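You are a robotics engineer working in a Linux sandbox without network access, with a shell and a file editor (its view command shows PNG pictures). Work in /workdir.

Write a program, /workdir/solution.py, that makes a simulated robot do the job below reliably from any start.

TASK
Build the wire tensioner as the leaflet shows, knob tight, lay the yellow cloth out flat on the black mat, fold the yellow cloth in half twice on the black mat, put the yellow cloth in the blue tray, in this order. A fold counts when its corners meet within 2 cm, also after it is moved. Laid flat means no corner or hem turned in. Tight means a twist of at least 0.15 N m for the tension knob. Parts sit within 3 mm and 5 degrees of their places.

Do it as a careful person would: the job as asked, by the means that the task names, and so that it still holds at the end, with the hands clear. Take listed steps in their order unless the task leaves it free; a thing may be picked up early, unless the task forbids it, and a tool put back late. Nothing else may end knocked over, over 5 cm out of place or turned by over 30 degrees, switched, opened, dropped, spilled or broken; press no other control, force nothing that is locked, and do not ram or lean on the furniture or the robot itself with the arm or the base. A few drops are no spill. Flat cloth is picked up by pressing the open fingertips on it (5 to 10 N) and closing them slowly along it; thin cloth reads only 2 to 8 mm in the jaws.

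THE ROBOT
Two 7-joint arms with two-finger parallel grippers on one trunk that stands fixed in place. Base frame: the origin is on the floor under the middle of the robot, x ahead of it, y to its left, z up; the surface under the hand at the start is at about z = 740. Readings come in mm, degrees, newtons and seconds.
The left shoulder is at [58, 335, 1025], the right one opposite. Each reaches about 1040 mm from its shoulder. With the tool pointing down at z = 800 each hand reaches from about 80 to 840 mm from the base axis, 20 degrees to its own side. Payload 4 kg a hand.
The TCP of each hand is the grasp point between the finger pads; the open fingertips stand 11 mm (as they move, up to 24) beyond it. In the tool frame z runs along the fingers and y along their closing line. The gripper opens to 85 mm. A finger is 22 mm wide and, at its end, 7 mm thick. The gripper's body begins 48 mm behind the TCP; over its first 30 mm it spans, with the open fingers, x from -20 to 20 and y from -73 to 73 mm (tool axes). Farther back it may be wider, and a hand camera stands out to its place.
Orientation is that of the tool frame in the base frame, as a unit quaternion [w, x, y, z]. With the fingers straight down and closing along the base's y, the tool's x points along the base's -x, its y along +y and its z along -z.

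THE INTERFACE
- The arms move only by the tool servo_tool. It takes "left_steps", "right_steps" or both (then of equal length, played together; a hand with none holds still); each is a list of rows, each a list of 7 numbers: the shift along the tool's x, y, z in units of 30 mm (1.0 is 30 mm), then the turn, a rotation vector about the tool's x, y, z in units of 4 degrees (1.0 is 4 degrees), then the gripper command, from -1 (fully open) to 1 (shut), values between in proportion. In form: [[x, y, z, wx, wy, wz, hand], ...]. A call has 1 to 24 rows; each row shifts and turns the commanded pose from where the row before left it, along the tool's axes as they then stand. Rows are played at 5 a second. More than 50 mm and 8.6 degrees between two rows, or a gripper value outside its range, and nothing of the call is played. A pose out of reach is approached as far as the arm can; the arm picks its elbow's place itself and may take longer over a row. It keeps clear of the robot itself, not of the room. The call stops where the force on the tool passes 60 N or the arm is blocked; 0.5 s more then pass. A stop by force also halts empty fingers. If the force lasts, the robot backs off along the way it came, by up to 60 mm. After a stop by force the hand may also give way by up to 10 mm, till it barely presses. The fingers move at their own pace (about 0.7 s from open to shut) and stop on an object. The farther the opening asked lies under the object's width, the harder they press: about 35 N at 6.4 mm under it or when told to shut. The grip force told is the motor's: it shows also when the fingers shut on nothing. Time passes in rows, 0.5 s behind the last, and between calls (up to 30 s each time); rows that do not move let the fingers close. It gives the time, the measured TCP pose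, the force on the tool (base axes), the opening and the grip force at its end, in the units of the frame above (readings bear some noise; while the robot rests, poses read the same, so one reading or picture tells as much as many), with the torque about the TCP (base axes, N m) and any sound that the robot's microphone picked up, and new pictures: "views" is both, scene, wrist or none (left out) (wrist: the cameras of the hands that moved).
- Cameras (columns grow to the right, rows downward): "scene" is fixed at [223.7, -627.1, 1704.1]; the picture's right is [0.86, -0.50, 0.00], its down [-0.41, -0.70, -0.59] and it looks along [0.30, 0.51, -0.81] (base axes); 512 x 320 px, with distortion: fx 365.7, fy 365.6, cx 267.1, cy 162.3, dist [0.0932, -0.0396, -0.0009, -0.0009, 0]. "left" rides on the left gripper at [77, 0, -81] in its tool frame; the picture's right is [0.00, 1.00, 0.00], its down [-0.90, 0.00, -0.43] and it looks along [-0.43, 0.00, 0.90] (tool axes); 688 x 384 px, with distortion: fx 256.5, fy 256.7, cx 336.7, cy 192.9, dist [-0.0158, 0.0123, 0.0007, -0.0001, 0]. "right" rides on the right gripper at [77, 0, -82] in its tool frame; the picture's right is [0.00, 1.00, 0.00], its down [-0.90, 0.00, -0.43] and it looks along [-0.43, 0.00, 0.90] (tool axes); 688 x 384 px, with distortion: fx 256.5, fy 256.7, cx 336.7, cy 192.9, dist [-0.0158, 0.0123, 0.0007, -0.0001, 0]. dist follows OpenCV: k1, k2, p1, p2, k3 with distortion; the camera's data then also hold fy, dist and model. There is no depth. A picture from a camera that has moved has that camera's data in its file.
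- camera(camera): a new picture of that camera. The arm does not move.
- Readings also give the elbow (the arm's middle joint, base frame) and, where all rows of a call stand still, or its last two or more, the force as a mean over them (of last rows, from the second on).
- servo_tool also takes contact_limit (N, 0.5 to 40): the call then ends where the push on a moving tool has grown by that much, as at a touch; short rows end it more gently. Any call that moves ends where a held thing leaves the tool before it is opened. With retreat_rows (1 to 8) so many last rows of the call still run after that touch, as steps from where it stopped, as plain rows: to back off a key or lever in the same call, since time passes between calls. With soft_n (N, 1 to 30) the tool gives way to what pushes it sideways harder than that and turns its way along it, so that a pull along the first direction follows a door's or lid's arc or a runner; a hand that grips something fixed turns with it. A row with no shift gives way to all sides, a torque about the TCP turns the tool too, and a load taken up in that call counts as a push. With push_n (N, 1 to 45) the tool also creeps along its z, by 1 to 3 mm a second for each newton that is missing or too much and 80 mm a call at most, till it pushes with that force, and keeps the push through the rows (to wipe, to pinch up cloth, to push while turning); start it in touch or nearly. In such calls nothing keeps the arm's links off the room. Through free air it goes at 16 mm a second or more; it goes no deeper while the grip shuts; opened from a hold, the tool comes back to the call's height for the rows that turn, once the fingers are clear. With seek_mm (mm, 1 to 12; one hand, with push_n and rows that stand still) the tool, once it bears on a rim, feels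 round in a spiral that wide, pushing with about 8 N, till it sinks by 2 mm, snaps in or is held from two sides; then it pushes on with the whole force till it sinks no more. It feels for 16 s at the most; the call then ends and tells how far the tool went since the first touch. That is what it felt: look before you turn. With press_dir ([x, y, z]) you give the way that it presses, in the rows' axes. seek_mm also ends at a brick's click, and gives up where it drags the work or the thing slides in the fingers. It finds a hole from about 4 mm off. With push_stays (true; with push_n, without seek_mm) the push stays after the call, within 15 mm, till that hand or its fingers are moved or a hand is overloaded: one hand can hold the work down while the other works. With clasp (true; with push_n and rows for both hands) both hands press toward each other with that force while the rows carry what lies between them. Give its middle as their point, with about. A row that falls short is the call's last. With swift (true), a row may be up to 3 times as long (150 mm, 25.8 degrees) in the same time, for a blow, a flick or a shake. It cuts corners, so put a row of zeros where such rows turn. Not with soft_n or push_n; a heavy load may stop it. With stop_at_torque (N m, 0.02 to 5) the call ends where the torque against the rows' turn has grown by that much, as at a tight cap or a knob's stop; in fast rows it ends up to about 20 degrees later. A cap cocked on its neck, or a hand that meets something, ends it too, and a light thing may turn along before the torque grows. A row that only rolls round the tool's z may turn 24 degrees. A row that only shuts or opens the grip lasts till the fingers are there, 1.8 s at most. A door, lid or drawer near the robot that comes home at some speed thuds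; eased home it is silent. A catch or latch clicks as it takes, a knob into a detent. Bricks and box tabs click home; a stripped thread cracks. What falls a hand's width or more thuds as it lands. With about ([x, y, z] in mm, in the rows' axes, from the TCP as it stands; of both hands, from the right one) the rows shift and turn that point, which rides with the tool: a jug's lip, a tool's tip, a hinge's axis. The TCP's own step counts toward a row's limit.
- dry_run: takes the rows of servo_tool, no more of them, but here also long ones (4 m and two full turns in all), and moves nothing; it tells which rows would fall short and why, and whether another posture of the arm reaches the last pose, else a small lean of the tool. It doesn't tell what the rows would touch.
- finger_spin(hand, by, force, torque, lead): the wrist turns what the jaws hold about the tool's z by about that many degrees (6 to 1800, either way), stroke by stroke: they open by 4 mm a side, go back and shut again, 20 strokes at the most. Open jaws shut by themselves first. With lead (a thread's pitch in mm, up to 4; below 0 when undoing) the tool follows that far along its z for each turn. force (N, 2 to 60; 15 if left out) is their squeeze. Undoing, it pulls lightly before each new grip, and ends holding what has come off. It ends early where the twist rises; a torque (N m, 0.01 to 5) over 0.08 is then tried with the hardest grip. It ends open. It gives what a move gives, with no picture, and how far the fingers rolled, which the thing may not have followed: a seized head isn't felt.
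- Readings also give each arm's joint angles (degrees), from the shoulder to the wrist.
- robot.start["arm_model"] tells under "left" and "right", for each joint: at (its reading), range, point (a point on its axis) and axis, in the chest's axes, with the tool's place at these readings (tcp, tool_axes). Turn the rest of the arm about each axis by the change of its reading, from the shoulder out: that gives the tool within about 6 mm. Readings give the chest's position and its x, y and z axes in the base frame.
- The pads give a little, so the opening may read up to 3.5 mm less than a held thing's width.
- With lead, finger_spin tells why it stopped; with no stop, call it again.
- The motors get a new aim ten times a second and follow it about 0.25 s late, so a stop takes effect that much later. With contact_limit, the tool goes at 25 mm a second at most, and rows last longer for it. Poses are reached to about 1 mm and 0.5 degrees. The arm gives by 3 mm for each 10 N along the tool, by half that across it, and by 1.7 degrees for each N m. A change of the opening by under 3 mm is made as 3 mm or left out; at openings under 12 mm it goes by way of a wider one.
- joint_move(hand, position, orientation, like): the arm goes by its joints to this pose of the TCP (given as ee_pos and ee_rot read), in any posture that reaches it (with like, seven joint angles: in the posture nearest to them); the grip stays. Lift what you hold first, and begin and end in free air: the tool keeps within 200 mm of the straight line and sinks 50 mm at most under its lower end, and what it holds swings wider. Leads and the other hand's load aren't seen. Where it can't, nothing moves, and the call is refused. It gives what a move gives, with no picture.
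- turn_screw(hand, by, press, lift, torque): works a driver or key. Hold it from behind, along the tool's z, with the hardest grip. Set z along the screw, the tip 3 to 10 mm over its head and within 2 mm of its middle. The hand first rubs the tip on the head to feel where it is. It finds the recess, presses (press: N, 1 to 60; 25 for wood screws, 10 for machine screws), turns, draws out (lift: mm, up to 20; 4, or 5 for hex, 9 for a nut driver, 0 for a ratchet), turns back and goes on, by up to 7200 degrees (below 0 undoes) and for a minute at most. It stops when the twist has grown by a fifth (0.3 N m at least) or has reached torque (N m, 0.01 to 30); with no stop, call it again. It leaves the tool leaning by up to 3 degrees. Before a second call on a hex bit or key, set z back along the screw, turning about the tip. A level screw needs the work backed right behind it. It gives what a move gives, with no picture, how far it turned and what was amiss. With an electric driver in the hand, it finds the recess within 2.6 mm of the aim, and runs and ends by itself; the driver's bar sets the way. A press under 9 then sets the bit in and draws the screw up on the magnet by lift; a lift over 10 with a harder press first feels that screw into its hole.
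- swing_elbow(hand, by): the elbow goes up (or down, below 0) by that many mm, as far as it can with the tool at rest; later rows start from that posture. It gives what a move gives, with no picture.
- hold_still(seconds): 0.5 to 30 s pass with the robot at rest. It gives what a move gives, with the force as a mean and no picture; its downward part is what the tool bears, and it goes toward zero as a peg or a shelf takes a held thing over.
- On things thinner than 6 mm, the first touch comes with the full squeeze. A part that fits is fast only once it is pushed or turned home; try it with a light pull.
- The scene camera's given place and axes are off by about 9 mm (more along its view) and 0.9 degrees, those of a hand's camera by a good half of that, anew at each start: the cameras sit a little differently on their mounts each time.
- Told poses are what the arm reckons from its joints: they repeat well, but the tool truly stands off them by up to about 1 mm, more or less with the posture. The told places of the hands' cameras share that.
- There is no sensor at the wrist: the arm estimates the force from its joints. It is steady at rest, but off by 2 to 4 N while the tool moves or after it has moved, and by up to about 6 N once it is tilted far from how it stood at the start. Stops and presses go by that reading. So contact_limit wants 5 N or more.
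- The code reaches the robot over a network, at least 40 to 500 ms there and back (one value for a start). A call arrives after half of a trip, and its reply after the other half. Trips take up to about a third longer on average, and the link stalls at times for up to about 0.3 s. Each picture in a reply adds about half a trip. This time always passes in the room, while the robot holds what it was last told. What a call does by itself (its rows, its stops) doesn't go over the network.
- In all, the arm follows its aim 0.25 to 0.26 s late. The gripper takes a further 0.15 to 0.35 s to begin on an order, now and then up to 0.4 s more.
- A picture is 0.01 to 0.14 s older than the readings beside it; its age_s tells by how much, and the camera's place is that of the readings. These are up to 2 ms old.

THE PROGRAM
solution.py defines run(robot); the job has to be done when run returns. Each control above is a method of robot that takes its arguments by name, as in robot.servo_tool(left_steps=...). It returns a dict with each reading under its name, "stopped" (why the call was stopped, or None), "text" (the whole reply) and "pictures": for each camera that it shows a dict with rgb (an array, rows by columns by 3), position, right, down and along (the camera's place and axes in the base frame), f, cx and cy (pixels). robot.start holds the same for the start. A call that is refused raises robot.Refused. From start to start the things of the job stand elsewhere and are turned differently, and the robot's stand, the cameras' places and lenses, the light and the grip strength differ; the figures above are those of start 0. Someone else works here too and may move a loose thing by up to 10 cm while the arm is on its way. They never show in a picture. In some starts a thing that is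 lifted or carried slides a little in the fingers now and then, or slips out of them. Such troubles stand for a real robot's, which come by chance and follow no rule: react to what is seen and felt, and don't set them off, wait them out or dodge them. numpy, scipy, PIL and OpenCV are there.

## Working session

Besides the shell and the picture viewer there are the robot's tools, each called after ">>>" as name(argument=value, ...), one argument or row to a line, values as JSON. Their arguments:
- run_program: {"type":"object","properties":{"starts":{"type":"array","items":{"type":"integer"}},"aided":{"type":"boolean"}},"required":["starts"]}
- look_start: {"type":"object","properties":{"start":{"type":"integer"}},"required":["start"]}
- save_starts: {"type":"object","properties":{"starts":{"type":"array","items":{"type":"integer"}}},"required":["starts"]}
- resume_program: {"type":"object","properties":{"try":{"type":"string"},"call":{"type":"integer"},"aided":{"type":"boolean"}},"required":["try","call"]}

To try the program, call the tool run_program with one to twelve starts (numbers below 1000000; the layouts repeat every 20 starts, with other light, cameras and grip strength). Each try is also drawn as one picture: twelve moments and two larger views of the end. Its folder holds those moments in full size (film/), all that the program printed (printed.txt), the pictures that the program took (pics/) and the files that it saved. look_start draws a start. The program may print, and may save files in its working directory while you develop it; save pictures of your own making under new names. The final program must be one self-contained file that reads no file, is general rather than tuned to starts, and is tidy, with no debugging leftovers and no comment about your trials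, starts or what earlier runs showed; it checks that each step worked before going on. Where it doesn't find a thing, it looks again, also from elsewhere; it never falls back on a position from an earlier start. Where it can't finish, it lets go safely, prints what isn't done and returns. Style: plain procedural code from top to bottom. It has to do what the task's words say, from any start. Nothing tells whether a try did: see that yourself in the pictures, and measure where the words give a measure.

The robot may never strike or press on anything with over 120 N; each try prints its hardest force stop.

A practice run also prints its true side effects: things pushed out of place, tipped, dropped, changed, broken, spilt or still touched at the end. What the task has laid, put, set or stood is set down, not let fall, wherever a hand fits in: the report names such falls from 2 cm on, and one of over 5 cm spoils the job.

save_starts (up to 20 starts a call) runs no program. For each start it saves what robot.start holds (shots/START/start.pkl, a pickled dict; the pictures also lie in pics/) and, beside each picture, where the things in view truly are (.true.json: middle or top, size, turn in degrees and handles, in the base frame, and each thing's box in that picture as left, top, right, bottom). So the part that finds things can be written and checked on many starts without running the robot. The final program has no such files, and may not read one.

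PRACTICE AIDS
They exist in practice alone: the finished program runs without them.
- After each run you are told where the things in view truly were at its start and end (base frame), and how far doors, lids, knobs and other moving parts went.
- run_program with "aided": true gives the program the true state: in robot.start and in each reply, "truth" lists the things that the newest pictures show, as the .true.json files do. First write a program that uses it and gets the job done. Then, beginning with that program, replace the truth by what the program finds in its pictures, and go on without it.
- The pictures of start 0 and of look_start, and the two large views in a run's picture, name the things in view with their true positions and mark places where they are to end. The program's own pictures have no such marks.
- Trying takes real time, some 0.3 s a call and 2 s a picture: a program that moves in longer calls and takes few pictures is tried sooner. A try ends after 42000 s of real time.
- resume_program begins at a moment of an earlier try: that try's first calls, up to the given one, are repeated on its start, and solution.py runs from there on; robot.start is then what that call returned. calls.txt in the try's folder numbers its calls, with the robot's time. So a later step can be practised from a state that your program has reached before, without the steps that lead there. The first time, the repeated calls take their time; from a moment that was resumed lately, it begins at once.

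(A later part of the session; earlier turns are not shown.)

```bash
cd /workdir/dev; cat p8_job.py; cat p1_core.py
```

```text
# ---------------------------------------------------------------- the job

ATTEMPTS = 10


def after(step, outline):
    """Do a step on the cloth and set down what is still held if it fails. Returns the cloth's outline on the mat."""
    if not step(outline):
        log("FAIL", step.__name__)
        let_go()
    return look_at_mat()


def fold_twice(outline):
    """Fold the flat cloth twice. Returns its outline, or None if a fold has come out badly."""
    outline = square_up(outline)
    if outline is None or area_of(outline) < 0.9 * LONG_SIDE * SHORT_SIDE:
        return None
    outline = after(first_fold, outline)
    peek("FOLD1", outline)
    if not is_strip(outline) or spread_of(settled_tips("right", outline, 1)[0]) > MEET:
        return None
    for _ in range(3):
        if is_strip(outline):
            outline = after(second_fold, outline)
            peek("FOLD2", outline)
    if not is_packet(outline):
        return None
    tips, hems = settled_tips("right", outline, 1)
    world["covered"] = ((tips[:, :2] - world["bottom corner"]) @ hems.T).max(0)
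    return outline if corners_meet(tips, hems) else None


def lies_in_tray():
    """Whether the cloth lies in the tray with its corners together."""
    tray, picture = find_tray()
    outline = cloth_in([picture], tray["middle"], 200, 4)
    peek("TRAY", outline)
    log("inside", outline is not None and round(within_rectangle(outline, tray).min()))
    world["covered"] = world["covered"] + CREEP
    return is_packet(outline) and within_rectangle(outline, tray).min() > -6 and corners_meet(*settled_tips("left", outline, 0))


def do_job(left_to_do):
    """Do the steps in their order, and keep the list of those that are not done."""
    survey()
    build_tensioner()
    del left_to_do[0]
    log("BUILT")
    fetch_cloth()
    cloth_steps = list(left_to_do)
    for _ in range(ATTEMPTS):
        left_to_do[:] = cloth_steps
        outline = lay_flat()
        log("FLAT")
        del left_to_do[0]
        outline = fold_twice(outline)
        if outline is not None and put_in_tray(outline) and lies_in_tray():
            left_to_do.clear()
            return
        let_go()
    raise Trouble("the cloth's corners did not stay together")


def run(robot):
    global bot
    bot = robot
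    begin(robot)
    note(robot.start)
    note_cameras(robot.start)
    left_to_do = ["build the tensioner", "lay the cloth out flat", "fold the cloth twice", "put the cloth in the tray"]
    try:
        do_job(left_to_do)
    except (Trouble, robot.Refused) as reason:
        print("Not done: %s (%s)." % (", ".join(left_to_do), reason))
        log("TROUBLE", reason)
        let_go()
    for hand in HANDS:
        park(hand)
    log("DONE", left_to_do)
"""Build the wire tensioner, lay the cloth out flat, fold it twice and put it in the tray.

Lengths are in mm, angles in degrees and forces in newtons, all in the base frame.
A pose is [x, y, z, yaw, lean about x, lean about y]; all angles zero is fingers straight down.
"""
import cv2
import numpy as np
from scipy import ndimage
from scipy.optimize import least_squares
from scipy.spatial.transform import Rotation

HANDS = ("left", "right")
SIDE = {"left": 1, "right": -1}
DOWN = np.diag([-1.0, 1.0, -1.0])
CAMERA_OFFSET = 77.0
SHOULDER = {hand: np.array([58.0, 335.0 * SIDE[hand], 1025.0]) for hand in HANDS}
WRIST_BEHIND_TCP, WRIST_REACH = 310.0, 728.0

bot = None
arm = {hand: {"pose": np.zeros(6), "grip": -1.0, "mount": np.zeros(6)} for hand in HANDS}
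world = {"table": 740.0, "mat_z": 742.0, "wood": np.array([130.0, 90.0, 55.0]), "parts": [], "foot": None,
         "rims": np.zeros((0, 2)), "last held": []}


class Trouble(Exception):
    """A step that could not be done."""


# ---------------------------------------------------------------- geometry

def unit(v):
    v = np.asarray(v, float)
    return v / max(np.linalg.norm(v), 1e-9)


def heading(angle):
    return np.array([np.cos(np.radians(angle)), np.sin(np.radians(angle))])


def bearing(v):
    return float(np.degrees(np.arctan2(v[1], v[0])))


def wrap(angle, period=360.0):
    return (angle + period / 2) % period - period / 2


def distance(a, b):
    return float(np.linalg.norm(np.asarray(a, float)[:2] - np.asarray(b, float)[:2]))


def pose_at(xy, z, yaw, lean=(0.0, 0.0)):
    return np.array([xy[0], xy[1], z, yaw, lean[0], lean[1]], float)


def lean_toward(direction, angle):
    """The lean that swings the fingertips toward a level direction."""
    d = unit(direction[:2])
    return angle * np.array([d[1], -d[0]])


def axes_of(pose):
    lean = Rotation.from_rotvec([pose[4], pose[5], 0.0], degrees=True)
    return (lean * Rotation.from_euler("z", pose[3], degrees=True)).as_matrix() @ DOWN


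def pose_from(position, axes, near_yaw):
    lean = lean_toward(axes[:, 2], np.degrees(np.arccos(np.clip(-axes[2, 2], -1, 1))))
    upright = Rotation.from_rotvec([*-lean, 0.0], degrees=True).as_matrix() @ axes
    return pose_at(position, position[2], near_yaw + wrap(bearing(-upright[:, 0]) - near_yaw), lean)


def tip_reach(gap):
    """How far the fingertips stand beyond the TCP at this opening."""
    return float(np.interp(gap, [0, 17, 25, 34, 42, 55, 68, 85], [24.3, 24.5, 24.2, 23.3, 22.5, 20.1, 17, 11]))


def grip_for(gap):
    return float(np.clip(1 - gap / 42.5, -1, 1))


def middle_yaw(hand, xy):
    """The yaw in the middle of the wrist's range at this place."""
    return bearing(xy[:2] - SHOULDER[hand][:2]) + 165 * SIDE[hand]


def wrist_yaws(hand, xy, yaw, period=180.0):
    """The yaws, a period apart, that the wrist reaches at this place; the nearest to its present one first."""
    middle = middle_yaw(hand, xy)
    options = np.arange(middle - 150 + (yaw - middle + 150) % period, middle + 150, period)
    return sorted(options, key=lambda option: abs(option - arm[hand]["pose"][3]))


def reaches(hand, pose):
    return np.linalg.norm(pose[:3] - WRIST_BEHIND_TCP * axes_of(pose)[:, 2] - SHOULDER[hand]) < WRIST_REACH


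def tip_pose(hand, xy, height, yaw, level=False, lean=(0.0, 0.0)):
    """The pose that holds the shut fingertips this high over the mat, pointing down or as little outward as the reach asks.

    If level, the tool leans only about its closing line, so that both fingertips stay equally high."""
    outward = xy[:2] - SHOULDER[hand][:2]
    if level:
        outward = heading(yaw) * np.copysign(1, heading(yaw) @ outward)
    for angle in range(0, 26 if level else 56, 2):
        pose = pose_at(xy, world["mat_z"] + height + 0.18 * angle + 0.14 * np.hypot(*lean), yaw, lean_toward(outward, angle) + lean)
        pose[:3] -= tip_reach(0) * axes_of(pose)[:, 2]
        if reaches(hand, pose):
            break
    return pose


# ---------------------------------------------------------------- motion

def note(reply):
    """Keep the readings of a reply."""
    for hand in HANDS:
        if hand + "_ee_pos" in reply:
            state, position = arm[hand], reply[hand + "_ee_pos"]
            state["joints"] = np.array(reply[hand + "_joint angles"], float)
            wound = middle_yaw(hand, position) - SIDE[hand] * state["joints"][6]
            w, x, y, z = reply[hand + "_ee_rot"]
            state["pose"] = pose_from(position, Rotation.from_quat([x, y, z, w]).as_matrix(), wound)
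            state["elbow"] = np.array(reply[hand + "_elbow"], float)
            state["gap"] = reply[hand + "_finger_gap"]
            state["squeeze"] = reply[hand + "_gripper_force"]
            state["force"] = np.array(reply.get(hand + "_mean force", reply[hand + "_force"]), float)
            state["torque"] = np.array(reply[hand + "_ft_torque"], float)
    return reply


def row_between(a, b, grip):
    axes = axes_of(a)
    turn = Rotation.from_matrix(axes.T @ axes_of(b)).as_rotvec(degrees=True)
    return [float(v) for v in (*(axes.T @ (b[:3] - a[:3]) / 30), *(turn / 4), grip)]


def plan(paths, step):
    """Cut the hands' paths (equally many poses each) into equally many short steps."""
    tracks = {hand: [arm[hand]["pose"]] for hand in paths}
    for goals in zip(*paths.values()):
        moves = [np.asarray(goal, float) - tracks[hand][-1] for hand, goal in zip(paths, goals)]
        count = max(max(np.linalg.norm(m[:3]) / step, (abs(m[3]) + np.hypot(m[4], m[5])) / 8.3) for m in moves)
        count = max(1, int(np.ceil(count)))
        for hand, m in zip(paths, moves):
            start = tracks[hand][-1]
            tracks[hand] += [start + m * (k + 1) / count for k in range(count)]
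    return tracks


def follow(paths, step=40.0, **options):
    """Move the hands along their paths together. Returns why the motion stopped, or None."""
    tracks = plan(paths, step)
    count = len(next(iter(tracks.values()))) - 1
    for first in range(0, count, 24):
        last = min(first + 24, count)
        steps = {}
        for hand, track in tracks.items():
            steps[hand + "_steps"] = [row_between(track[k], track[k + 1], arm[hand]["grip"]) for k in range(first, last)]
        reply = note(bot.servo_tool(**steps, **options))
        if reply["stopped"]:
            return reply["stopped"]
        if last < count and any(miss(hand, track[last]) > 25 for hand, track in tracks.items()):
            return "fell short"
    return None


def miss(hand, pose):
    """How far the hand is from a pose, a degree counted as a millimetre."""
    return float(np.linalg.norm(arm[hand]["pose"] - pose))


def move(paths, step=40.0, within=4.0):
    """Move the hands through free air and make sure that they arrive. Returns whether they did."""
    ends = {hand: path[-1:] for hand, path in paths.items()}
    stopped = follow(paths, step)
    for _ in range(3):
        if stopped or all(miss(hand, ends[hand][0]) <= within for hand in paths):
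            break
        stopped = follow(ends, step)
    return all(miss(hand, ends[hand][0]) <= max(within, 2.0) for hand in paths)


def go(hand, *path, **options):
    return move({hand: path}, **options)


def lower(hand, pose, step, limit):
    """Move toward a pose till the hand bears on something, going on after stops that were no touch. Returns whether it does."""
    for _ in range(4):
        before = arm[hand]["pose"].copy()
        if not follow({hand: [pose]}, step, contact_limit=limit):
            return False
        if miss(hand, before) < 2.5 or miss(hand, pose) < 5:
            break
    return True


def at_height(hand, z):
    pose = arm[hand]["pose"].copy()
    pose[2] = z
    return pose


def travel(hand, pose, height, **options):
    """Rise to at least this height, cross over and come down to the pose."""
    path = [at_height(hand, height)] if arm[hand]["pose"][2] < height - 3 else []
    if pose[2] < height:
        path.append(pose_at(pose, height, pose[3], pose[4:]))
    return go(hand, *path, pose, **options)


def cross_over(poses, height, **options):
    """The same for several hands at once."""
    paths = {}
    for hand, pose in poses.items():
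        paths[hand] = [at_height(hand, max(height, arm[hand]["pose"][2])), pose_at(pose, max(height, pose[2]), pose[3], pose[4:]), pose]
    return move(paths, **options)


def set_jaws(gaps, rows=1, **options):
    """Bring the jaws to these openings, evenly over so many rows."""
    steps = {}
    for hand, gap in gaps.items():
        grips = np.linspace(arm[hand]["grip"], grip_for(gap), rows + 1)[1:]
        steps[hand + "_steps"] = [[0.0] * 6 + [float(g)] for g in grips]
        arm[hand]["grip"] = grip_for(gap)
    return note(bot.servo_tool(**steps, **options))


def hold(hand, rows, **options):
    """Rows that stand still, for the options that press or feel."""
    return note(bot.servo_tool(**{hand + "_steps": [[0.0] * 6 + [arm[hand]["grip"]]] * rows}, **options))


def roll(hand, angle, step, **options):
    """Turn the hand about its own axis, clockwise as seen from behind it. Returns why it stopped, or None."""
    count = int(np.ceil(abs(angle) / step))
    rows = [[0.0] * 5 + [float(angle / count / 4), arm[hand]["grip"]]] * count
    return note(bot.servo_tool(**{hand + "_steps": rows}, **options))["stopped"]


def rest(seconds=0.5):
    return note(bot.hold_still(seconds=seconds))


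def park_pose(hand):
    return pose_at([380, 430 * SIDE[hand]], 1060, 90 * SIDE[hand])


def reset_posture(hand):
    """Bring the arm by its joints to its parking pose, elbow up and wrist well inside its range.

    Where it finds no way, the hand first goes in line with the forearm, from where the wrist can bend to either side."""
    pose = park_pose(hand)
    x, y, z, w = Rotation.from_matrix(axes_of(pose)).as_quat()
    for _ in range(3):
        try:
            note(bot.joint_move(hand=hand, position=[float(v) for v in pose[:3]], orientation=[w, x, y, z],
                                like=[-35, 12, -25, 98, 5, 72, 85]))
            return
        except bot.Refused:
            here = arm[hand]["pose"]
            wrist = here[:3] - WRIST_BEHIND_TCP * axes_of(here)[:, 2]
            forearm = unit(wrist - arm[hand]["elbow"])
            straight = pose_at(wrist, wrist[2], here[3], lean_toward(forearm, min(np.degrees(np.arccos(-forearm[2])), 85)))
            straight[:3] += WRIST_BEHIND_TCP * axes_of(straight)[:, 2]
            go(hand, straight, step=48, within=15)
            log("straight", arm[hand]["joints"], arm[hand]["pose"])


def contorted(hand):
    """Whether the wrist or the elbow has swung over to its other side."""
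    joints = arm[hand]["joints"]
    return joints[5] < 20 or abs(joints[4]) > 80 or abs(joints[2]) > 100


def park(hand):
    if not travel(hand, park_pose(hand), 960, step=48, within=15) or contorted(hand):
        log("posture", hand, arm[hand]["joints"], arm[hand]["pose"])
        reset_posture(hand)


def feel_surface(hand, xy):
    """The height of the bare surface here, by a touch with the shut fingers."""
    yaw = arm[hand]["pose"][3]
    arm[hand]["grip"] = 1.0
    travel(hand, pose_at(xy, world["table"] + 45, yaw), 900)
    if not follow({hand: [pose_at(xy, world["table"] + 5, yaw)]}, 2.5, contact_limit=7):
        raise Trouble("no surface under the hand")
    return arm[hand]["pose"][2] - tip_reach(0)


# ---------------------------------------------------------------- cameras

def shoot(hand):
    """A picture from a hand's camera, with the pose and opening that the hand had."""
    picture = dict(bot.camera(camera=hand)["pictures"][hand], hand=hand, gap=arm[hand]["gap"])
    offset, turn = arm[hand]["camera"]
    axes = np.column_stack([picture["right"], picture["down"], picture["along"]]) @ turn.T
    picture["pose"] = pose_from(picture["position"] - axes @ offset, axes, arm[hand]["pose"][3])
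    return picture


def note_cameras(reply):
    """Keep where each camera is meant to sit in its tool's frame."""
    for hand in HANDS:
        picture, pose = reply["pictures"][hand], arm[hand]["pose"]
        seen_axes = np.column_stack([picture["right"], picture["down"], picture["along"]])
        arm[hand]["camera"] = (axes_of(pose).T @ (picture["position"] - pose[:3]), axes_of(pose).T @ seen_axes)


def camera_frame(picture, mount=None):
    """The camera's place and its axes (as columns), corrected for how it sits on its mount."""
    mount = arm[picture["hand"]]["mount"] if mount is None else mount
    axes = np.column_stack([picture["right"], picture["down"], picture["along"]])
    return picture["position"] + axes @ mount[:3], axes @ Rotation.from_rotvec(mount[3:], degrees=True).as_matrix()


def project(picture, points, mount=None):
    place, axes = camera_frame(picture, mount)
    seen = (np.asarray(points, float) - place) @ axes
    depth = np.maximum(seen[..., 2], 1.0)
    x, y = np.clip(seen[..., 0] / depth, -2, 2), np.clip(seen[..., 1] / depth, -2, 2)
    k1, k2, p1, p2, k3 = picture["dist"]
    r2 = x * x + y * y
    scale = 1 + r2 * (k1 + r2 * (k2 + r2 * k3))
    u = x * scale + 2 * p1 * x * y + p2 * (r2 + 2 * x * x)
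    v = y * scale + p1 * (r2 + 2 * y * y) + 2 * p2 * x * y
    return np.stack([picture["f"] * u + picture["cx"], picture["fy"] * v + picture["cy"]], -1)


def rays(picture, pixels, mount=None):
    """The camera's place and the directions in which it sees these pixels."""
    place, axes = camera_frame(picture, mount)
    lens = np.array([[picture["f"], 0, picture["cx"]], [0, picture["fy"], picture["cy"]], [0, 0, 1]])
    flat = cv2.undistortPoints(np.asarray(pixels, float).reshape(-1, 1, 2), lens, np.asarray(picture["dist"], float))
    return place, np.column_stack([flat.reshape(-1, 2), np.ones(len(flat))]) @ axes.T


def on_level(picture, pixels, z, mount=None):
    place, directions = rays(picture, pixels, mount)
    return place + directions * ((z - place[2]) / directions[:, 2])[:, None]


def with_z(points, z):
    points = np.asarray(points, float)
    return np.concatenate([points[..., :2], np.full(points.shape[:-1] + (1,), float(z))], -1)


def sample(image, pixels):
    pixels = np.asarray(pixels, np.float32)
    grid = pixels.reshape(-1, pixels.shape[-2], 2)
    values = cv2.remap(image, grid[..., 0], grid[..., 1], cv2.INTER_LINEAR)
    return values.reshape(pixels.shape[:-1] + image.shape[2:])


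def clear_of_fingers(picture):
    """1 where the hand's own fingers do not hide the picture."""
    height, width = picture["rgb"].shape[:2]
    mask = np.ones((height, width), np.float32)
    half = picture["gap"] / 2
    for side in (-1, 1):
        outline = [(half * 1.85 - 24, 196 + half * 0.6), (half * 2.15 + 42, 196 + half * 0.6),
                   (half * 3.3 + 70, 255 + half * 1.1), (half * 3.0 + 240, 345 + half * 0.4),
                   (half * 3.0 + 240, height), (half * 1.85 - 24, height)]
        cv2.fillPoly(mask, [np.int32([(picture["cx"] + side * u, v) for u, v in outline])], 0)
    mask[-32:, 200:-200] = 0
    mask[[0, -1]] = 0
    mask[:, [0, -1]] = 0
    return mask


def top_view(picture, centre, half, z, scale=1.0):
    """The level z seen from straight above: rows run along x, columns along y, scale mm apart.

    Returns the colours, where they are valid, and the place of the first pixel."""
    offsets = np.arange(-half, half + scale / 2, scale)
    grid = np.stack(np.meshgrid(centre[0] + offsets, centre[1] + offsets, indexing="ij"), -1)
    pixels = project(picture, with_z(grid, z))
    return sample(picture["rgb"].astype(np.float32), pixels), sample(clear_of_fingers(picture), pixels) > 0.99, grid[0, 0]


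def viewing_pose(xy, height, yaw, back=0.0):
    """The pose that holds the camera this high straight over a place, the tool tipped back by so much."""
    pose = pose_at(xy, height, yaw, lean_toward(heading(yaw), -back))
    pose[:3] -= axes_of(pose) @ [CAMERA_OFFSET, 0, -81]
    return pose
```

```bash
cd /workdir/dev; mkdir -p old/ctx17; cp p?_*.py old/ctx17/; cat p5_cloth.py; cat dbg.py | head -150
```

```text
# ---------------------------------------------------------------- seeing the cloth

LONG_SIDE, SHORT_SIDE = 340.0, 300.0


def yellow_in(picture, centre, half, z):
    """Where a top view shows the cloth's colour, where it is valid, and the place of each of its pixels."""
    rgb, valid, origin = top_view(picture, centre, half, z)
    places = origin + np.moveaxis(np.indices(valid.shape), 0, -1)
    red, green, blue = np.moveaxis(blur(rgb, 0.7) + 4, -1, 0)
    wood = world["wood"] + 4
    yellower = green - blue * wood[1] / wood[2]
    yellow = (yellower > 0.08 * green) & (ndimage.maximum_filter(yellower, 5) > 0.2 * green) & (green - blue > 15)
    warm = (red - blue > 0.25 * red) & (red - blue > 15) & (within_rectangle(places, world["mat"]) > 5)
    past_blur = red - blue > 0.35 * ndimage.maximum_filter(red - blue, 5)
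    return (yellow | warm) & past_blur & (red > green) & valid, valid, places


def cloth_in(pictures, centre, half, height=1.0):
    """The outline of the cloth, each spot taken from the nearest camera that sees it; None if there is hardly any."""
    yellow, nearest = False, np.inf
    for picture in pictures:
        seen, valid, places = yellow_in(picture, centre, half, world["mat_z"] + height)
        away = np.where(valid, np.linalg.norm(places - picture["position"][:2], axis=-1), np.inf)
        yellow, nearest = np.where(away < nearest, seen, yellow), np.minimum(away, nearest)
    patch = largest(closed(opened(yellow, 1), 3))
    return outline_of(patch, places[0, 0]) if patch.sum() > 2500 else None


def area_of(outline):
    return cv2.contourArea(np.float32(outline))


def outline_of(patch, origin):
    """Points a millimetre apart round a patch, anticlockwise."""
    points = max(cv2.findContours(np.uint8(patch), cv2.RETR_EXTERNAL, cv2.CHAIN_APPROX_NONE)[0], key=len)[:, 0, ::-1]
    points = ndimage.gaussian_filter1d(points + origin, 1.5, axis=0, mode="wrap")
    if cv2.contourArea(np.float32(points), oriented=True) < 0:
        points = points[::-1]
    points = np.vstack([points, points[:1]])
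    run = np.append(0, np.cumsum(np.linalg.norm(np.diff(points, axis=0), axis=1)))
    return np.column_stack([np.interp(np.arange(0, run[-1], 1.0), run, points[:, k]) for k in (0, 1)])


def tips_of(outline):
    """The outline's pointed places, each with how much it looks like a corner of the cloth lying flat (0 to 1)."""
    ahead, behind = np.roll(outline, -22, 0) - outline, np.roll(outline, 22, 0) - outline
    angles = np.degrees(np.angle((behind @ [1, 1j]) / (ahead @ [1, 1j]))) % 360
    tips = []
    for index in np.flatnonzero((angles < 130) & (angles == ndimage.minimum_filter1d(angles, 45, mode="wrap"))):
        sides, middles, crooked = [], [], 0.0
        for way in (1, -1):
            points = outline.take(index + way * np.arange(5, 45), 0, mode="wrap")
            _, spread, axes = np.linalg.svd(points - points.mean(0), full_matrices=False)
            sides.append(axes[0] * np.sign(axes[0] @ (points[-1] - points[0])))
            middles.append(points.mean(0))
            crooked += spread[1] / np.sqrt(len(points))
        angle = (bearing(sides[1]) - bearing(sides[0])) % 360
        run = np.linalg.lstsq(np.column_stack([sides[0], -sides[1]]), middles[1] - middles[0], rcond=None)[0]
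        blunt = np.linalg.norm(outline - middles[0] - run[0] * sides[0], axis=1).min()
        doubt = (max(angle - 95, 0) / 15) ** 2 + (max(80 - angle, 0) / 50) ** 2 + (max(blunt - 2, 0) / 8) ** 2 + (crooked / 3) ** 2
        tips.append({"at": outline[index], "index": index, "angle": angle, "blunt": blunt, "score": 1 / (1 + doubt),
                     "inward": unit(unit(ahead[index]) + unit(behind[index]))})
    return tips


def stretch_of(outline, first, last):
    """The outline from one tip on to another."""
    return outline.take(first["index"] + np.arange((last["index"] - first["index"]) % len(outline) + 1), 0, mode="wrap")


def inward_of(stretch):
    """The direction from a stretch of outline into the cloth."""
    return heading(bearing(stretch[-1] - stretch[0]) + 90)


def corners_of(outline):
    """The four outermost points of an outline that is taken for a rectangle: near right, far right, far left, near left."""
    angle = wrap(cv2.minAreaRect(np.float32(outline))[2], 90)
    return np.array([outline[np.argmax(outline @ heading(angle - 135 + 90 * k))] for k in range(4)])


def sides_of(outline):
    """The distances between those corners: right, far, left and near side."""
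    corners = corners_of(outline)
    return np.linalg.norm(np.roll(corners, -1, 0) - corners, axis=1)


def full_sides(outline):
    """The cloth's own depth and width as it lies."""
    sides = sides_of(outline)
    return np.array((LONG_SIDE, SHORT_SIDE) if sides[0] + sides[2] > sides[1] + sides[3] else (SHORT_SIDE, LONG_SIDE))


def corners_show(outline, blunt):
    """Whether all four corners are square and no blunter than this."""
    tips = [tip for tip in tips_of(outline) if 65 < tip["angle"] < 112 and tip["blunt"] < blunt]
    return all(any(distance(tip["at"], corner) < 8 for tip in tips) for corner in corners_of(outline))


def outward_at(corners, k):
    return -unit(unit(corners[k - 1] - corners[k]) + unit(corners[k - 3] - corners[k]))


def corner_end(outline, near, outward):
    """The middle of the outline's end in this direction near a place, and how much of a square corner is missing there."""
    away = np.linalg.norm(outline - near, axis=1)
    points, side = outline[away < away.min() + 60], heading(bearing(outward) + 90)
    reach = (points @ outward).max()
    across = points[points @ outward > reach - 7] @ side
    return reach * outward + (across.min() + across.max()) / 2 * side, np.ptp(across) / 2 - 7


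def deepest_dent(outline):
    """How far the outline draws in from the lines between its corners."""
    frame = np.float32(corners_of(outline))
    return max(cv2.pointPolygonTest(frame, (float(x), float(y)), True) for x, y in outline[::3])


def lies_flat(outline):
    """Whether the outline is that of the whole cloth, with every corner and every hem out."""
    lacking = np.tile(full_sides(outline), 2) - sides_of(outline)
    log("flat?", lacking, corners_show(outline, 6), round(deepest_dent(outline), 1), round(area_of(outline) / LONG_SIDE / SHORT_SIDE, 3), [round(t["blunt"], 1) for t in tips_of(outline)])
    return (corners_show(outline, 7) and lacking.max() < 12 and deepest_dent(outline) < 13
            and area_of(outline) > 0.955 * LONG_SIDE * SHORT_SIDE)


def on_mat(outline):
    return within_rectangle(outline, world["mat"]).min() > -2


def look_at_mat():
    """Look down on the mat with both hands. Returns the cloth's outline, or None."""
    poses = {}
    for hand in HANDS:
        arm[hand]["grip"] = -1.0
        xy = (min(world["mat"]["middle"][0], 560), world["mat"]["middle"][1] + 10 + 100 * SIDE[hand])
        poses[hand] = viewing_pose(xy, world["table"] + 380, 90 * SIDE[hand], 10)
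    if not cross_over(poses, over_stud(), step=48, within=15) or any(map(contorted, HANDS)):
        for hand in HANDS:
            park(hand)
        cross_over(poses, over_stud(), step=48, within=15)
    return cloth_in([shoot(hand) for hand in HANDS], world["mat"]["middle"], 330)


# ---------------------------------------------------------------- dev only
import pickle, time
np.set_printoptions(precision=1, suppress=True, linewidth=200)
DBG = {"n": 0, "truth": {}, "t0": time.time(), "time": 0}
_note = note
def note(reply):
    DBG["time"] = reply.get("time_s", DBG["time"]); DBG["reply"] = reply
    odd = [k + ":" + str(v) for k, v in reply.items() if "sound" in k or "hear" in k]
    if reply.get("stopped") and "torque grew" not in reply["stopped"] and "force on the tool changed" not in reply["stopped"]: odd.append(reply["stopped"])
    if odd: log("!!", *odd)
    return _note(reply)
def truth_of(reply):
    t = reply.get("truth") or []
    if isinstance(t, dict): t = t["things"]
    T = {}
    for x in t: T.setdefault(x["name"], []).append(x)
    DBG["truth"].update(T)
    return T
_shoot = shoot
class _Tap:
    def __init__(s, r): s.r = r; s.Refused = r.Refused; s.start = r.start
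    def __getattr__(s, k): return getattr(s.r, k)
    def camera(s, camera):
        DBG["cam"] = s.r.camera(camera=camera); return DBG["cam"]
def begin(robot):
    global bot
    bot = _Tap(robot); note(robot.start)
    if "left" in robot.start.get("pictures", {}) and "right" in robot.start["pictures"]: note_cameras(robot.start)
def shoot(hand, tag=""):
    picture = _shoot(hand); reply = DBG["cam"]
    import inspect
    DBG["n"] += 1
    name = "s%03d_%s_%s" % (DBG["n"], hand[0], tag or inspect.stack()[1].function)
    T = truth_of(reply)
    meta = {k: v for k, v in picture.items() if k != "rgb"}
    pickle.dump({"pic": meta, "truth": T, "arm": arm, "world": world, "time": DBG["time"]}, open(name + ".pkl", "wb"))
    cv2.imwrite(name + ".png", picture["rgb"][..., ::-1])
    return picture
def log(*a):
    with open("log.txt", "a") as f: print("[%.0f|%.0f|s%d]" % (DBG["time"], time.time() - DBG["t0"], DBG["n"]), *a, file=f)
def tcloth():
    c = DBG["truth"].get("yellow cloth", [None])[0]
    return c and (np.array(c["own_corners"]), c["lies_open"], c["top_z"])
```

```bash
cd /workdir/dev; sed -n 1,290p p6_handling.py
```

```text
# ---------------------------------------------------------------- handling the cloth

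PINCH_GAP, PINCH_INSET, PINCH_FORCE = 48.0, 12, 9.0
ROUNDS = 60


def pinch_from(place, direction, share=1.0, gap=PINCH_GAP):
    """A pinch with one fingertip at this place and the other a gap away; share is how much of the way the first one sweeps."""
    return {"at": place + gap / 2 * unit(direction), "line": bearing(direction), "gap": gap, "share": share}


def pinch_along_hem(stretch, inward):
    """A pinch that gathers the corner at the start of a stretch of outline along its hem."""
    along = unit(stretch[PINCH_INSET + 48] - stretch[PINCH_INSET])
    return pinch_from(stretch[PINCH_INSET] + 9 * unit(inward - along * (inward @ along)), along)


def pinch_across_tip(outline, index, gap=PINCH_GAP):
    """A pinch that takes a point of the outline from both sides."""
    before, after = outline.take([index - 35, index + 35], 0, mode="wrap")
    across = unit(after - before)
    inward = heading(bearing(across) + 90)
    middle = (before + after) / 2
    middle = middle + max(20 - (middle - outline[index]) @ inward, 0) * inward
    return pinch_from(middle - gap / 2 * across, across, 0.5, gap)


def room_at(xy, yaw, gap):
    """The least distance from a hand that works on the mat here to the things that stand round it."""
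    low, tall = foot_obstacles()
    return room_for_hand(xy, yaw, gap, low + [(world["rims"], 8)], tall + [(world["leaflet"], -35)])


def fit_hand(hand, pinch, turn, goal):
    """The pinch with a yaw at which this hand can make it and then bring it, turned by so much, to the goal; or None."""
    options = []
    for yaw in np.arange(-540, 540, 180) + (pinch["line"] + 90) % 180:
        strain = max(abs(yaw - middle_yaw(hand, pinch["at"])), abs(yaw + turn - middle_yaw(hand, goal)))
        room = room_at(pinch["at"], yaw, pinch["gap"])
        if strain < 163 and room > 4 and reaches(hand, tip_pose(hand, pinch["at"], 0, yaw, level=True)):
            room = min(room, *(room_at(goal + (x, 0), yaw + turn, pinch["gap"]) for x in (-40, 0, 40)))
            options.append((strain + 4 * max(25 - room, 0), yaw))
    return dict(pinch, yaw=min(options)[1]) if options else None


def sweep_jaws(pinches, opening, force):
    """Shut or open the jaws slowly with the fingertips pressed on the cloth, each finger going its share of the way."""
    steps = {}
    for hand, pinch in pinches.items():
        shares = np.concatenate([np.zeros(3), np.linspace(0, 1, 12), [1]])
        gaps = (pinch["gap"] + 6) * shares if opening else pinch["gap"] * (1 - shares)
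        drift = (pinch["share"] - 0.5) * np.sign(heading(pinch["line"]) @ heading(pinch["yaw"] + 90))
        steps[hand + "_steps"] = [[0.0, float(drift * (before - gap) / 30), 0.0, 0.0, 0.0, 0.0, grip_for(gap)]
                                  for before, gap in zip(gaps, gaps[1:])]
        arm[hand]["grip"] = grip_for(gaps[-1])
    if note(bot.servo_tool(**steps, push_n=force))["stopped"]:
        set_jaws({hand: pinch["gap"] * opening for hand, pinch in pinches.items()}, 5)


def fingertips(hand):
    """The place over which the hand's shut fingertips stand."""
    return (arm[hand]["pose"][:3] + tip_reach(0) * axes_of(arm[hand]["pose"])[:, 2])[:2]


def gripping(hands):
    return all(0.6 < arm[hand]["gap"] < 30 for hand in hands)


def hover(pinches, height):
    for hand, pinch in pinches.items():
        arm[hand]["grip"] = grip_for(pinch["gap"])
    poses = {hand: tip_pose(hand, pinch["at"], height, pinch["yaw"], level=True) for hand, pinch in pinches.items()}
    return cross_over(poses, over_stud(), step=48)


def pinch_up(pinches, above=28):
    """Press the open fingertips on the cloth and shut them along it. Returns whether every hand has hold of it."""
    if not hover(pinches, above):
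        log("hover missed", [(arm[h]["pose"], pinches[h]) for h in pinches])
        return False
    follow({hand: [tip_pose(hand, pinch["at"], 1, pinch["yaw"], level=True)] for hand, pinch in pinches.items()}, 5, contact_limit=8)
    sweep_jaws(pinches, False, PINCH_FORCE)
    log("pinched", [(h, arm[h]["gap"], arm[h]["pose"].round()) for h in pinches])
    return gripping(pinches)


def finger_pose(xy, height, gap, yaw, lean, toward):
    """The pose with the inner edge of the fingertip that lies toward this side this high over a place."""
    pose = pose_at(xy, world["mat_z"] + height, yaw, lean)
    axes = axes_of(pose)
    pose[:3] -= tip_reach(gap) * axes[:, 2] + gap / 2 * axes[:, 1] * np.sign(axes[:2, 1] @ toward)
    return pose


def work_jaws(hand, pose_for, gaps, **options):
    """Take the jaws from the first of these openings through the others, the hand moving as the poses that go with them do."""
    arm[hand]["grip"] = grip_for(gaps[-1])
    rows = [row_between(pose_for(before), pose_for(gap), grip_for(gap)) for before, gap in zip(gaps, gaps[1:])]
    if note(bot.servo_tool(**{hand + "_steps": rows}, **options))["stopped"]:
        set_jaws({hand: gaps[-1]})


def take_folded_edge(hand, spot, inward, yaw, first, layers):
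    """Set one fingertip on a spot of the cloth and sweep the folded edge up against it with the other. Returns whether it is held.

    The hand leans just so much that the one finger bears the load while the other skims the mat."""
    def pose_for(gap, height=0.0):
        return finger_pose(spot, height, gap, yaw, lean_toward(inward, min(np.degrees(0.9 * layers / (gap + 7)), 10)), inward)

    arm[hand]["grip"] = grip_for(first)
    if not travel(hand, pose_for(first, 40), over_stud(), step=48):
        return False
    lower(hand, pose_for(first, 2), 5, 8)
    work_jaws(hand, pose_for, [first] * 3 + list(np.linspace(first, 0, 15)) + [0], push_n=8)
    log("edge", arm[hand]["gap"]); shoot(hand, "edge")
    return gripping([hand])


def carry(stations, step, holders=None):
    """Take the held cloth through these stations, each a pose for every hand.

    Returns whether the hands, or the holders among them, have come to the last one and still hold it."""
    hands = list(stations[0])
    for attempt in range(5):
        follow({hand: [poses[hand] for poses in stations] for hand in hands}, step)
        misses = [max(miss(hand, poses[hand]) for hand in hands) for poses in stations]
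        if misses[-1] < 10 or not gripping(holders or hands):
            break
        log("short", [(stations[-1][h].round(), arm[h]["pose"].round(), arm[h]["joints"].round()) for h in hands], DBG["reply"]["text"].split("time_s")[0][:200])
        stations = stations[min(np.argmin(misses) + attempt % 2, len(stations) - 1):]
    return gripping(holders or hands) and misses[-1] < 25


def let_go():
    """Set down on the mat whatever the hands still hold, and open them."""
    holders = [hand for hand in HANDS if gripping([hand])]
    if len(holders) == 1 and arm[holders[0]]["pose"][2] > world["mat_z"] + 50:
        hand = holders[0]
        other = HANDS[hand == "left"]
        park(other)
        drape(hand, arm[hand]["pose"][3], arm[hand]["pose"][2] - world["mat_z"])
    elif holders:
        follow({hand: [tip_pose(hand, arm[hand]["pose"], 8, arm[hand]["pose"][3])] for hand in holders}, 20, contact_limit=8)
    set_jaws({hand: 60 for hand in HANDS})


# ---------------------------------------------------------------- laying the cloth out flat

def drape_line(hand):
    """Where this hand ends when it drapes the cloth across the mat, and the direction in which it goes."""
    middle = world["mat"]["middle"]
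    return np.array([min(middle[0] + 150, 700), middle[1] + 10 + 130 * SIDE[hand]]), heading(38 * SIDE[hand])


def drape(hand, yaw, length):
    """Let the cloth hang from one hand and trail it out over the mat, so that its lowest corner ends up showing."""
    end, way = drape_line(hand)
    run = min(length + 110, 500)
    here = arm[hand]["pose"]
    lifted = [tip_pose(hand, here, 150, here[3]), tip_pose(hand, (here[:2] + end - run * way) / 2, length, (here[3] + yaw) / 2)]
    lifted = [pose for pose in lifted if pose[2] > here[2]]
    stations = [(run, length), (run - 45, length - 25), (45, 45), (0, 6)]
    carry([{hand: pose} for pose in lifted + [tip_pose(hand, end - back * way, height, yaw) for back, height in stations]], 35)
    world["last held"] = [end]
    set_jaws({hand: 50})


def heap_in(picture, centre, half):
    """The outline of the heap of cloth in this picture, or None."""
    outline = cloth_in([picture], centre, half, 20)
    return outline if outline is not None and area_of(outline) > 6000 else None


def note_rims(picture):
    """Add the pale or blue things that stand beside the mat to those that the fingers keep off."""
    rgb, valid, origin = top_view(picture, world["mat"]["middle"] + (120, 220), 320, world["table"] + 35, 3.0)
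    points = origin + 3.0 * np.argwhere(valid & (rgb[..., 2] > 0.75 * rgb[..., 0] + 10))
    camera = picture["position"]
    on_table = points + (points - camera[:2]) * 35 / (camera[2] - world["table"] - 35)
    world["rims"] = np.vstack([world["rims"], points[within_rectangle(on_table, world["mat"]) < -8]])


def find_heap():
    """Look over the table for the cloth. Returns the hand on its side, and its outline."""
    for hand, y in (("left", 340), ("left", 120), ("left", 540), ("right", -150), ("right", -400)):
        xy = np.array([min(world["mat"]["middle"][0], 540), world["mat"]["middle"][1] + y])
        arm[hand]["grip"] = -1.0
        park(HANDS[hand == "left"])
        travel(hand, viewing_pose(xy, world["table"] + 440, 90 * SIDE[hand], 10), over_stud(), step=48, within=15)
        picture = shoot(hand)
        note_rims(picture)
        heap = heap_in(picture, xy + (80, 0), 400)
        if heap is not None:
            return hand, heap
    raise Trouble("the yellow cloth was not found")


def corner_pinch(hand, heap, inset):
    """Look from straight above at the heap's near corner on the mat's side. Returns a pinch on it, or None."""
    outward = heading(-135 * SIDE[hand])
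    corner = heap[np.argmax(heap @ outward)]
    for _ in range(4):
        yaw = wrist_yaws(hand, corner, bearing(heap.mean(0) - corner) + 90 * SIDE[hand], 360.0) or [180 * SIDE[hand]]
        travel(hand, viewing_pose(corner, world["table"] + 270, yaw[0], 15), over_stud(), step=48, within=15)
        heap = heap_in(shoot(hand), corner, 300)
        if heap is None:
            return None
        before, corner = corner, heap[np.argmax(heap @ outward - 0.2 * np.linalg.norm(heap - corner, axis=1))]
        if distance(corner, before) < 20:
            inward = unit(heap.mean(0) - corner)
            pinch = pinch_from(corner + inset * inward, inward, gap=38)
            return dict(pinch, yaw=yaw[0] + wrap(pinch["line"] + 90 - yaw[0], 180))
    return None


def fetch_cloth():
    """Pinch the heap by a corner and tow it out over the mat, so that the hems beside that corner come to lie straight."""
    for attempt in range(8):
        hand, heap = find_heap()
        pinch = corner_pinch(hand, heap, 20 + 7 * attempt)
        if pinch is None:
            continue
        if pinch_up({hand: pinch}, 60):
            start = pinch["at"]
            end = np.array([min(world["mat"]["middle"][0] + 20, 560), world["mat"]["middle"][1] - 150 * SIDE[hand]])
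            turn = wrap(bearing(start - end) - pinch["line"])
            stations = ((0, 60, 0), (0.12, 130, 0), (0.55, 130, 0), (0.9, 65, 10), (1.06, 50, 30), (1, 8, 30))
            if carry([{hand: tip_pose(hand, start + share * (end - start), height, pinch["yaw"] + min(2 * share, 1) * turn,
                                      lean=lean_toward(end - start, lean))} for share, height, lean in stations], 25):
                set_jaws({hand: 50})
                return
        let_go()
    raise Trouble("the yellow cloth could not be picked up")


def cloth_middle(depth, width, way):
    """Where the middle of a cloth this deep and wide should lie: on the mat, with room ahead of the hem that is held."""
    mat = world["mat"]
    play = np.maximum((mat["sides"] - (depth, width)) / 2 - 16, 0)
    wanted = (min(mat["middle"][0] + way * (150 - depth / 2), 560), max(mat["middle"][1] + 15, 30))
    return np.clip(wanted, mat["middle"] - play, mat["middle"] + play)


def plan_spread(pinches, inward, depth, ridges=False):
    """Share two pinches out between the hands, so that the cloth, which lies inward of them, can be laid along x; or None.

    With ridges, the pinches gather the cloth along the direction in which it is laid."""
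    for first, second in sorted((pinches, pinches[::-1]), key=lambda pair: -pair[0]["at"][1]):
        turn = wrap(90 - bearing(first["at"] - second["at"]))
        way = -np.sign(heading(bearing(inward) + turn)[0])
        middle = cloth_middle(depth, LONG_SIDE + SHORT_SIDE - depth, way) if depth >= SHORT_SIDE else cloth_middle(360, 400, 0)
        fitted = {hand: fit_hand(hand, pinch, turn, middle + (way * (depth / 2 - 30), 150 * SIDE[hand]))
                  for hand, pinch in zip(HANDS, (first, second))}
        if abs(turn) < 115 and all(fitted.values()):
            return {"pinches": fitted, "turn": turn, "way": way, "middle": middle, "depth": depth, "ridges": ridges}
    return None


def pair_poses(middle, half, turn, height, yaws, level=False, lean=(0.0, 0.0)):
    """Poses for both hands, half this far to either side of a middle; unturned, the left one lies toward +y."""
    return {hand: tip_pose(hand, middle + half * heading(turn + 90 * SIDE[hand]), height, yaws[hand] + turn, level, lean) for hand in HANDS}


def held_pair():
    """The middle between both hands' fingertips, half their distance, how far the pair is turned, and their yaws if it were not."""
    left, right = map(fingertips, HANDS)
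    turn = wrap(bearing(left - right) - 90)
    return (left + right) / 2, distance(left, right) / 2, turn, {hand: arm[hand]["pose"][3] - turn for hand in HANDS}


def lift_pair(goal, goal_turn, height, taut):
    """Raise the cloth between both hands and bring it, hanging free, over the goal. Returns whether they still hold it.

    If it slips from one hand before it has left the mat, the other lays it back."""
    middle, half, turn, yaws = held_pair()
    via = (middle + world["mat"]["middle"]) / 2 if distance(middle, goal) > 150 else middle
    count, lying = int(abs(goal_turn - turn) // 25) + 1, pair_poses(middle, half, turn, 6, yaws)
    half += taut
    stations = [pair_poses((middle + via) / 2, half, turn, 0.45 * height, yaws), pair_poses(via, half, turn, height, yaws)]
    for share in np.arange(1, count + 1) / count:
        stations.append(pair_poses(via + share * (goal - via), half, turn + share * (goal_turn - turn), height, yaws))
    if carry(stations, 35):
        return True
    if arm["left"]["pose"][2] < world["mat_z"] + 0.85 * height:
        follow({hand: [lying[hand]] for hand in HANDS}, 25)
    return False
```

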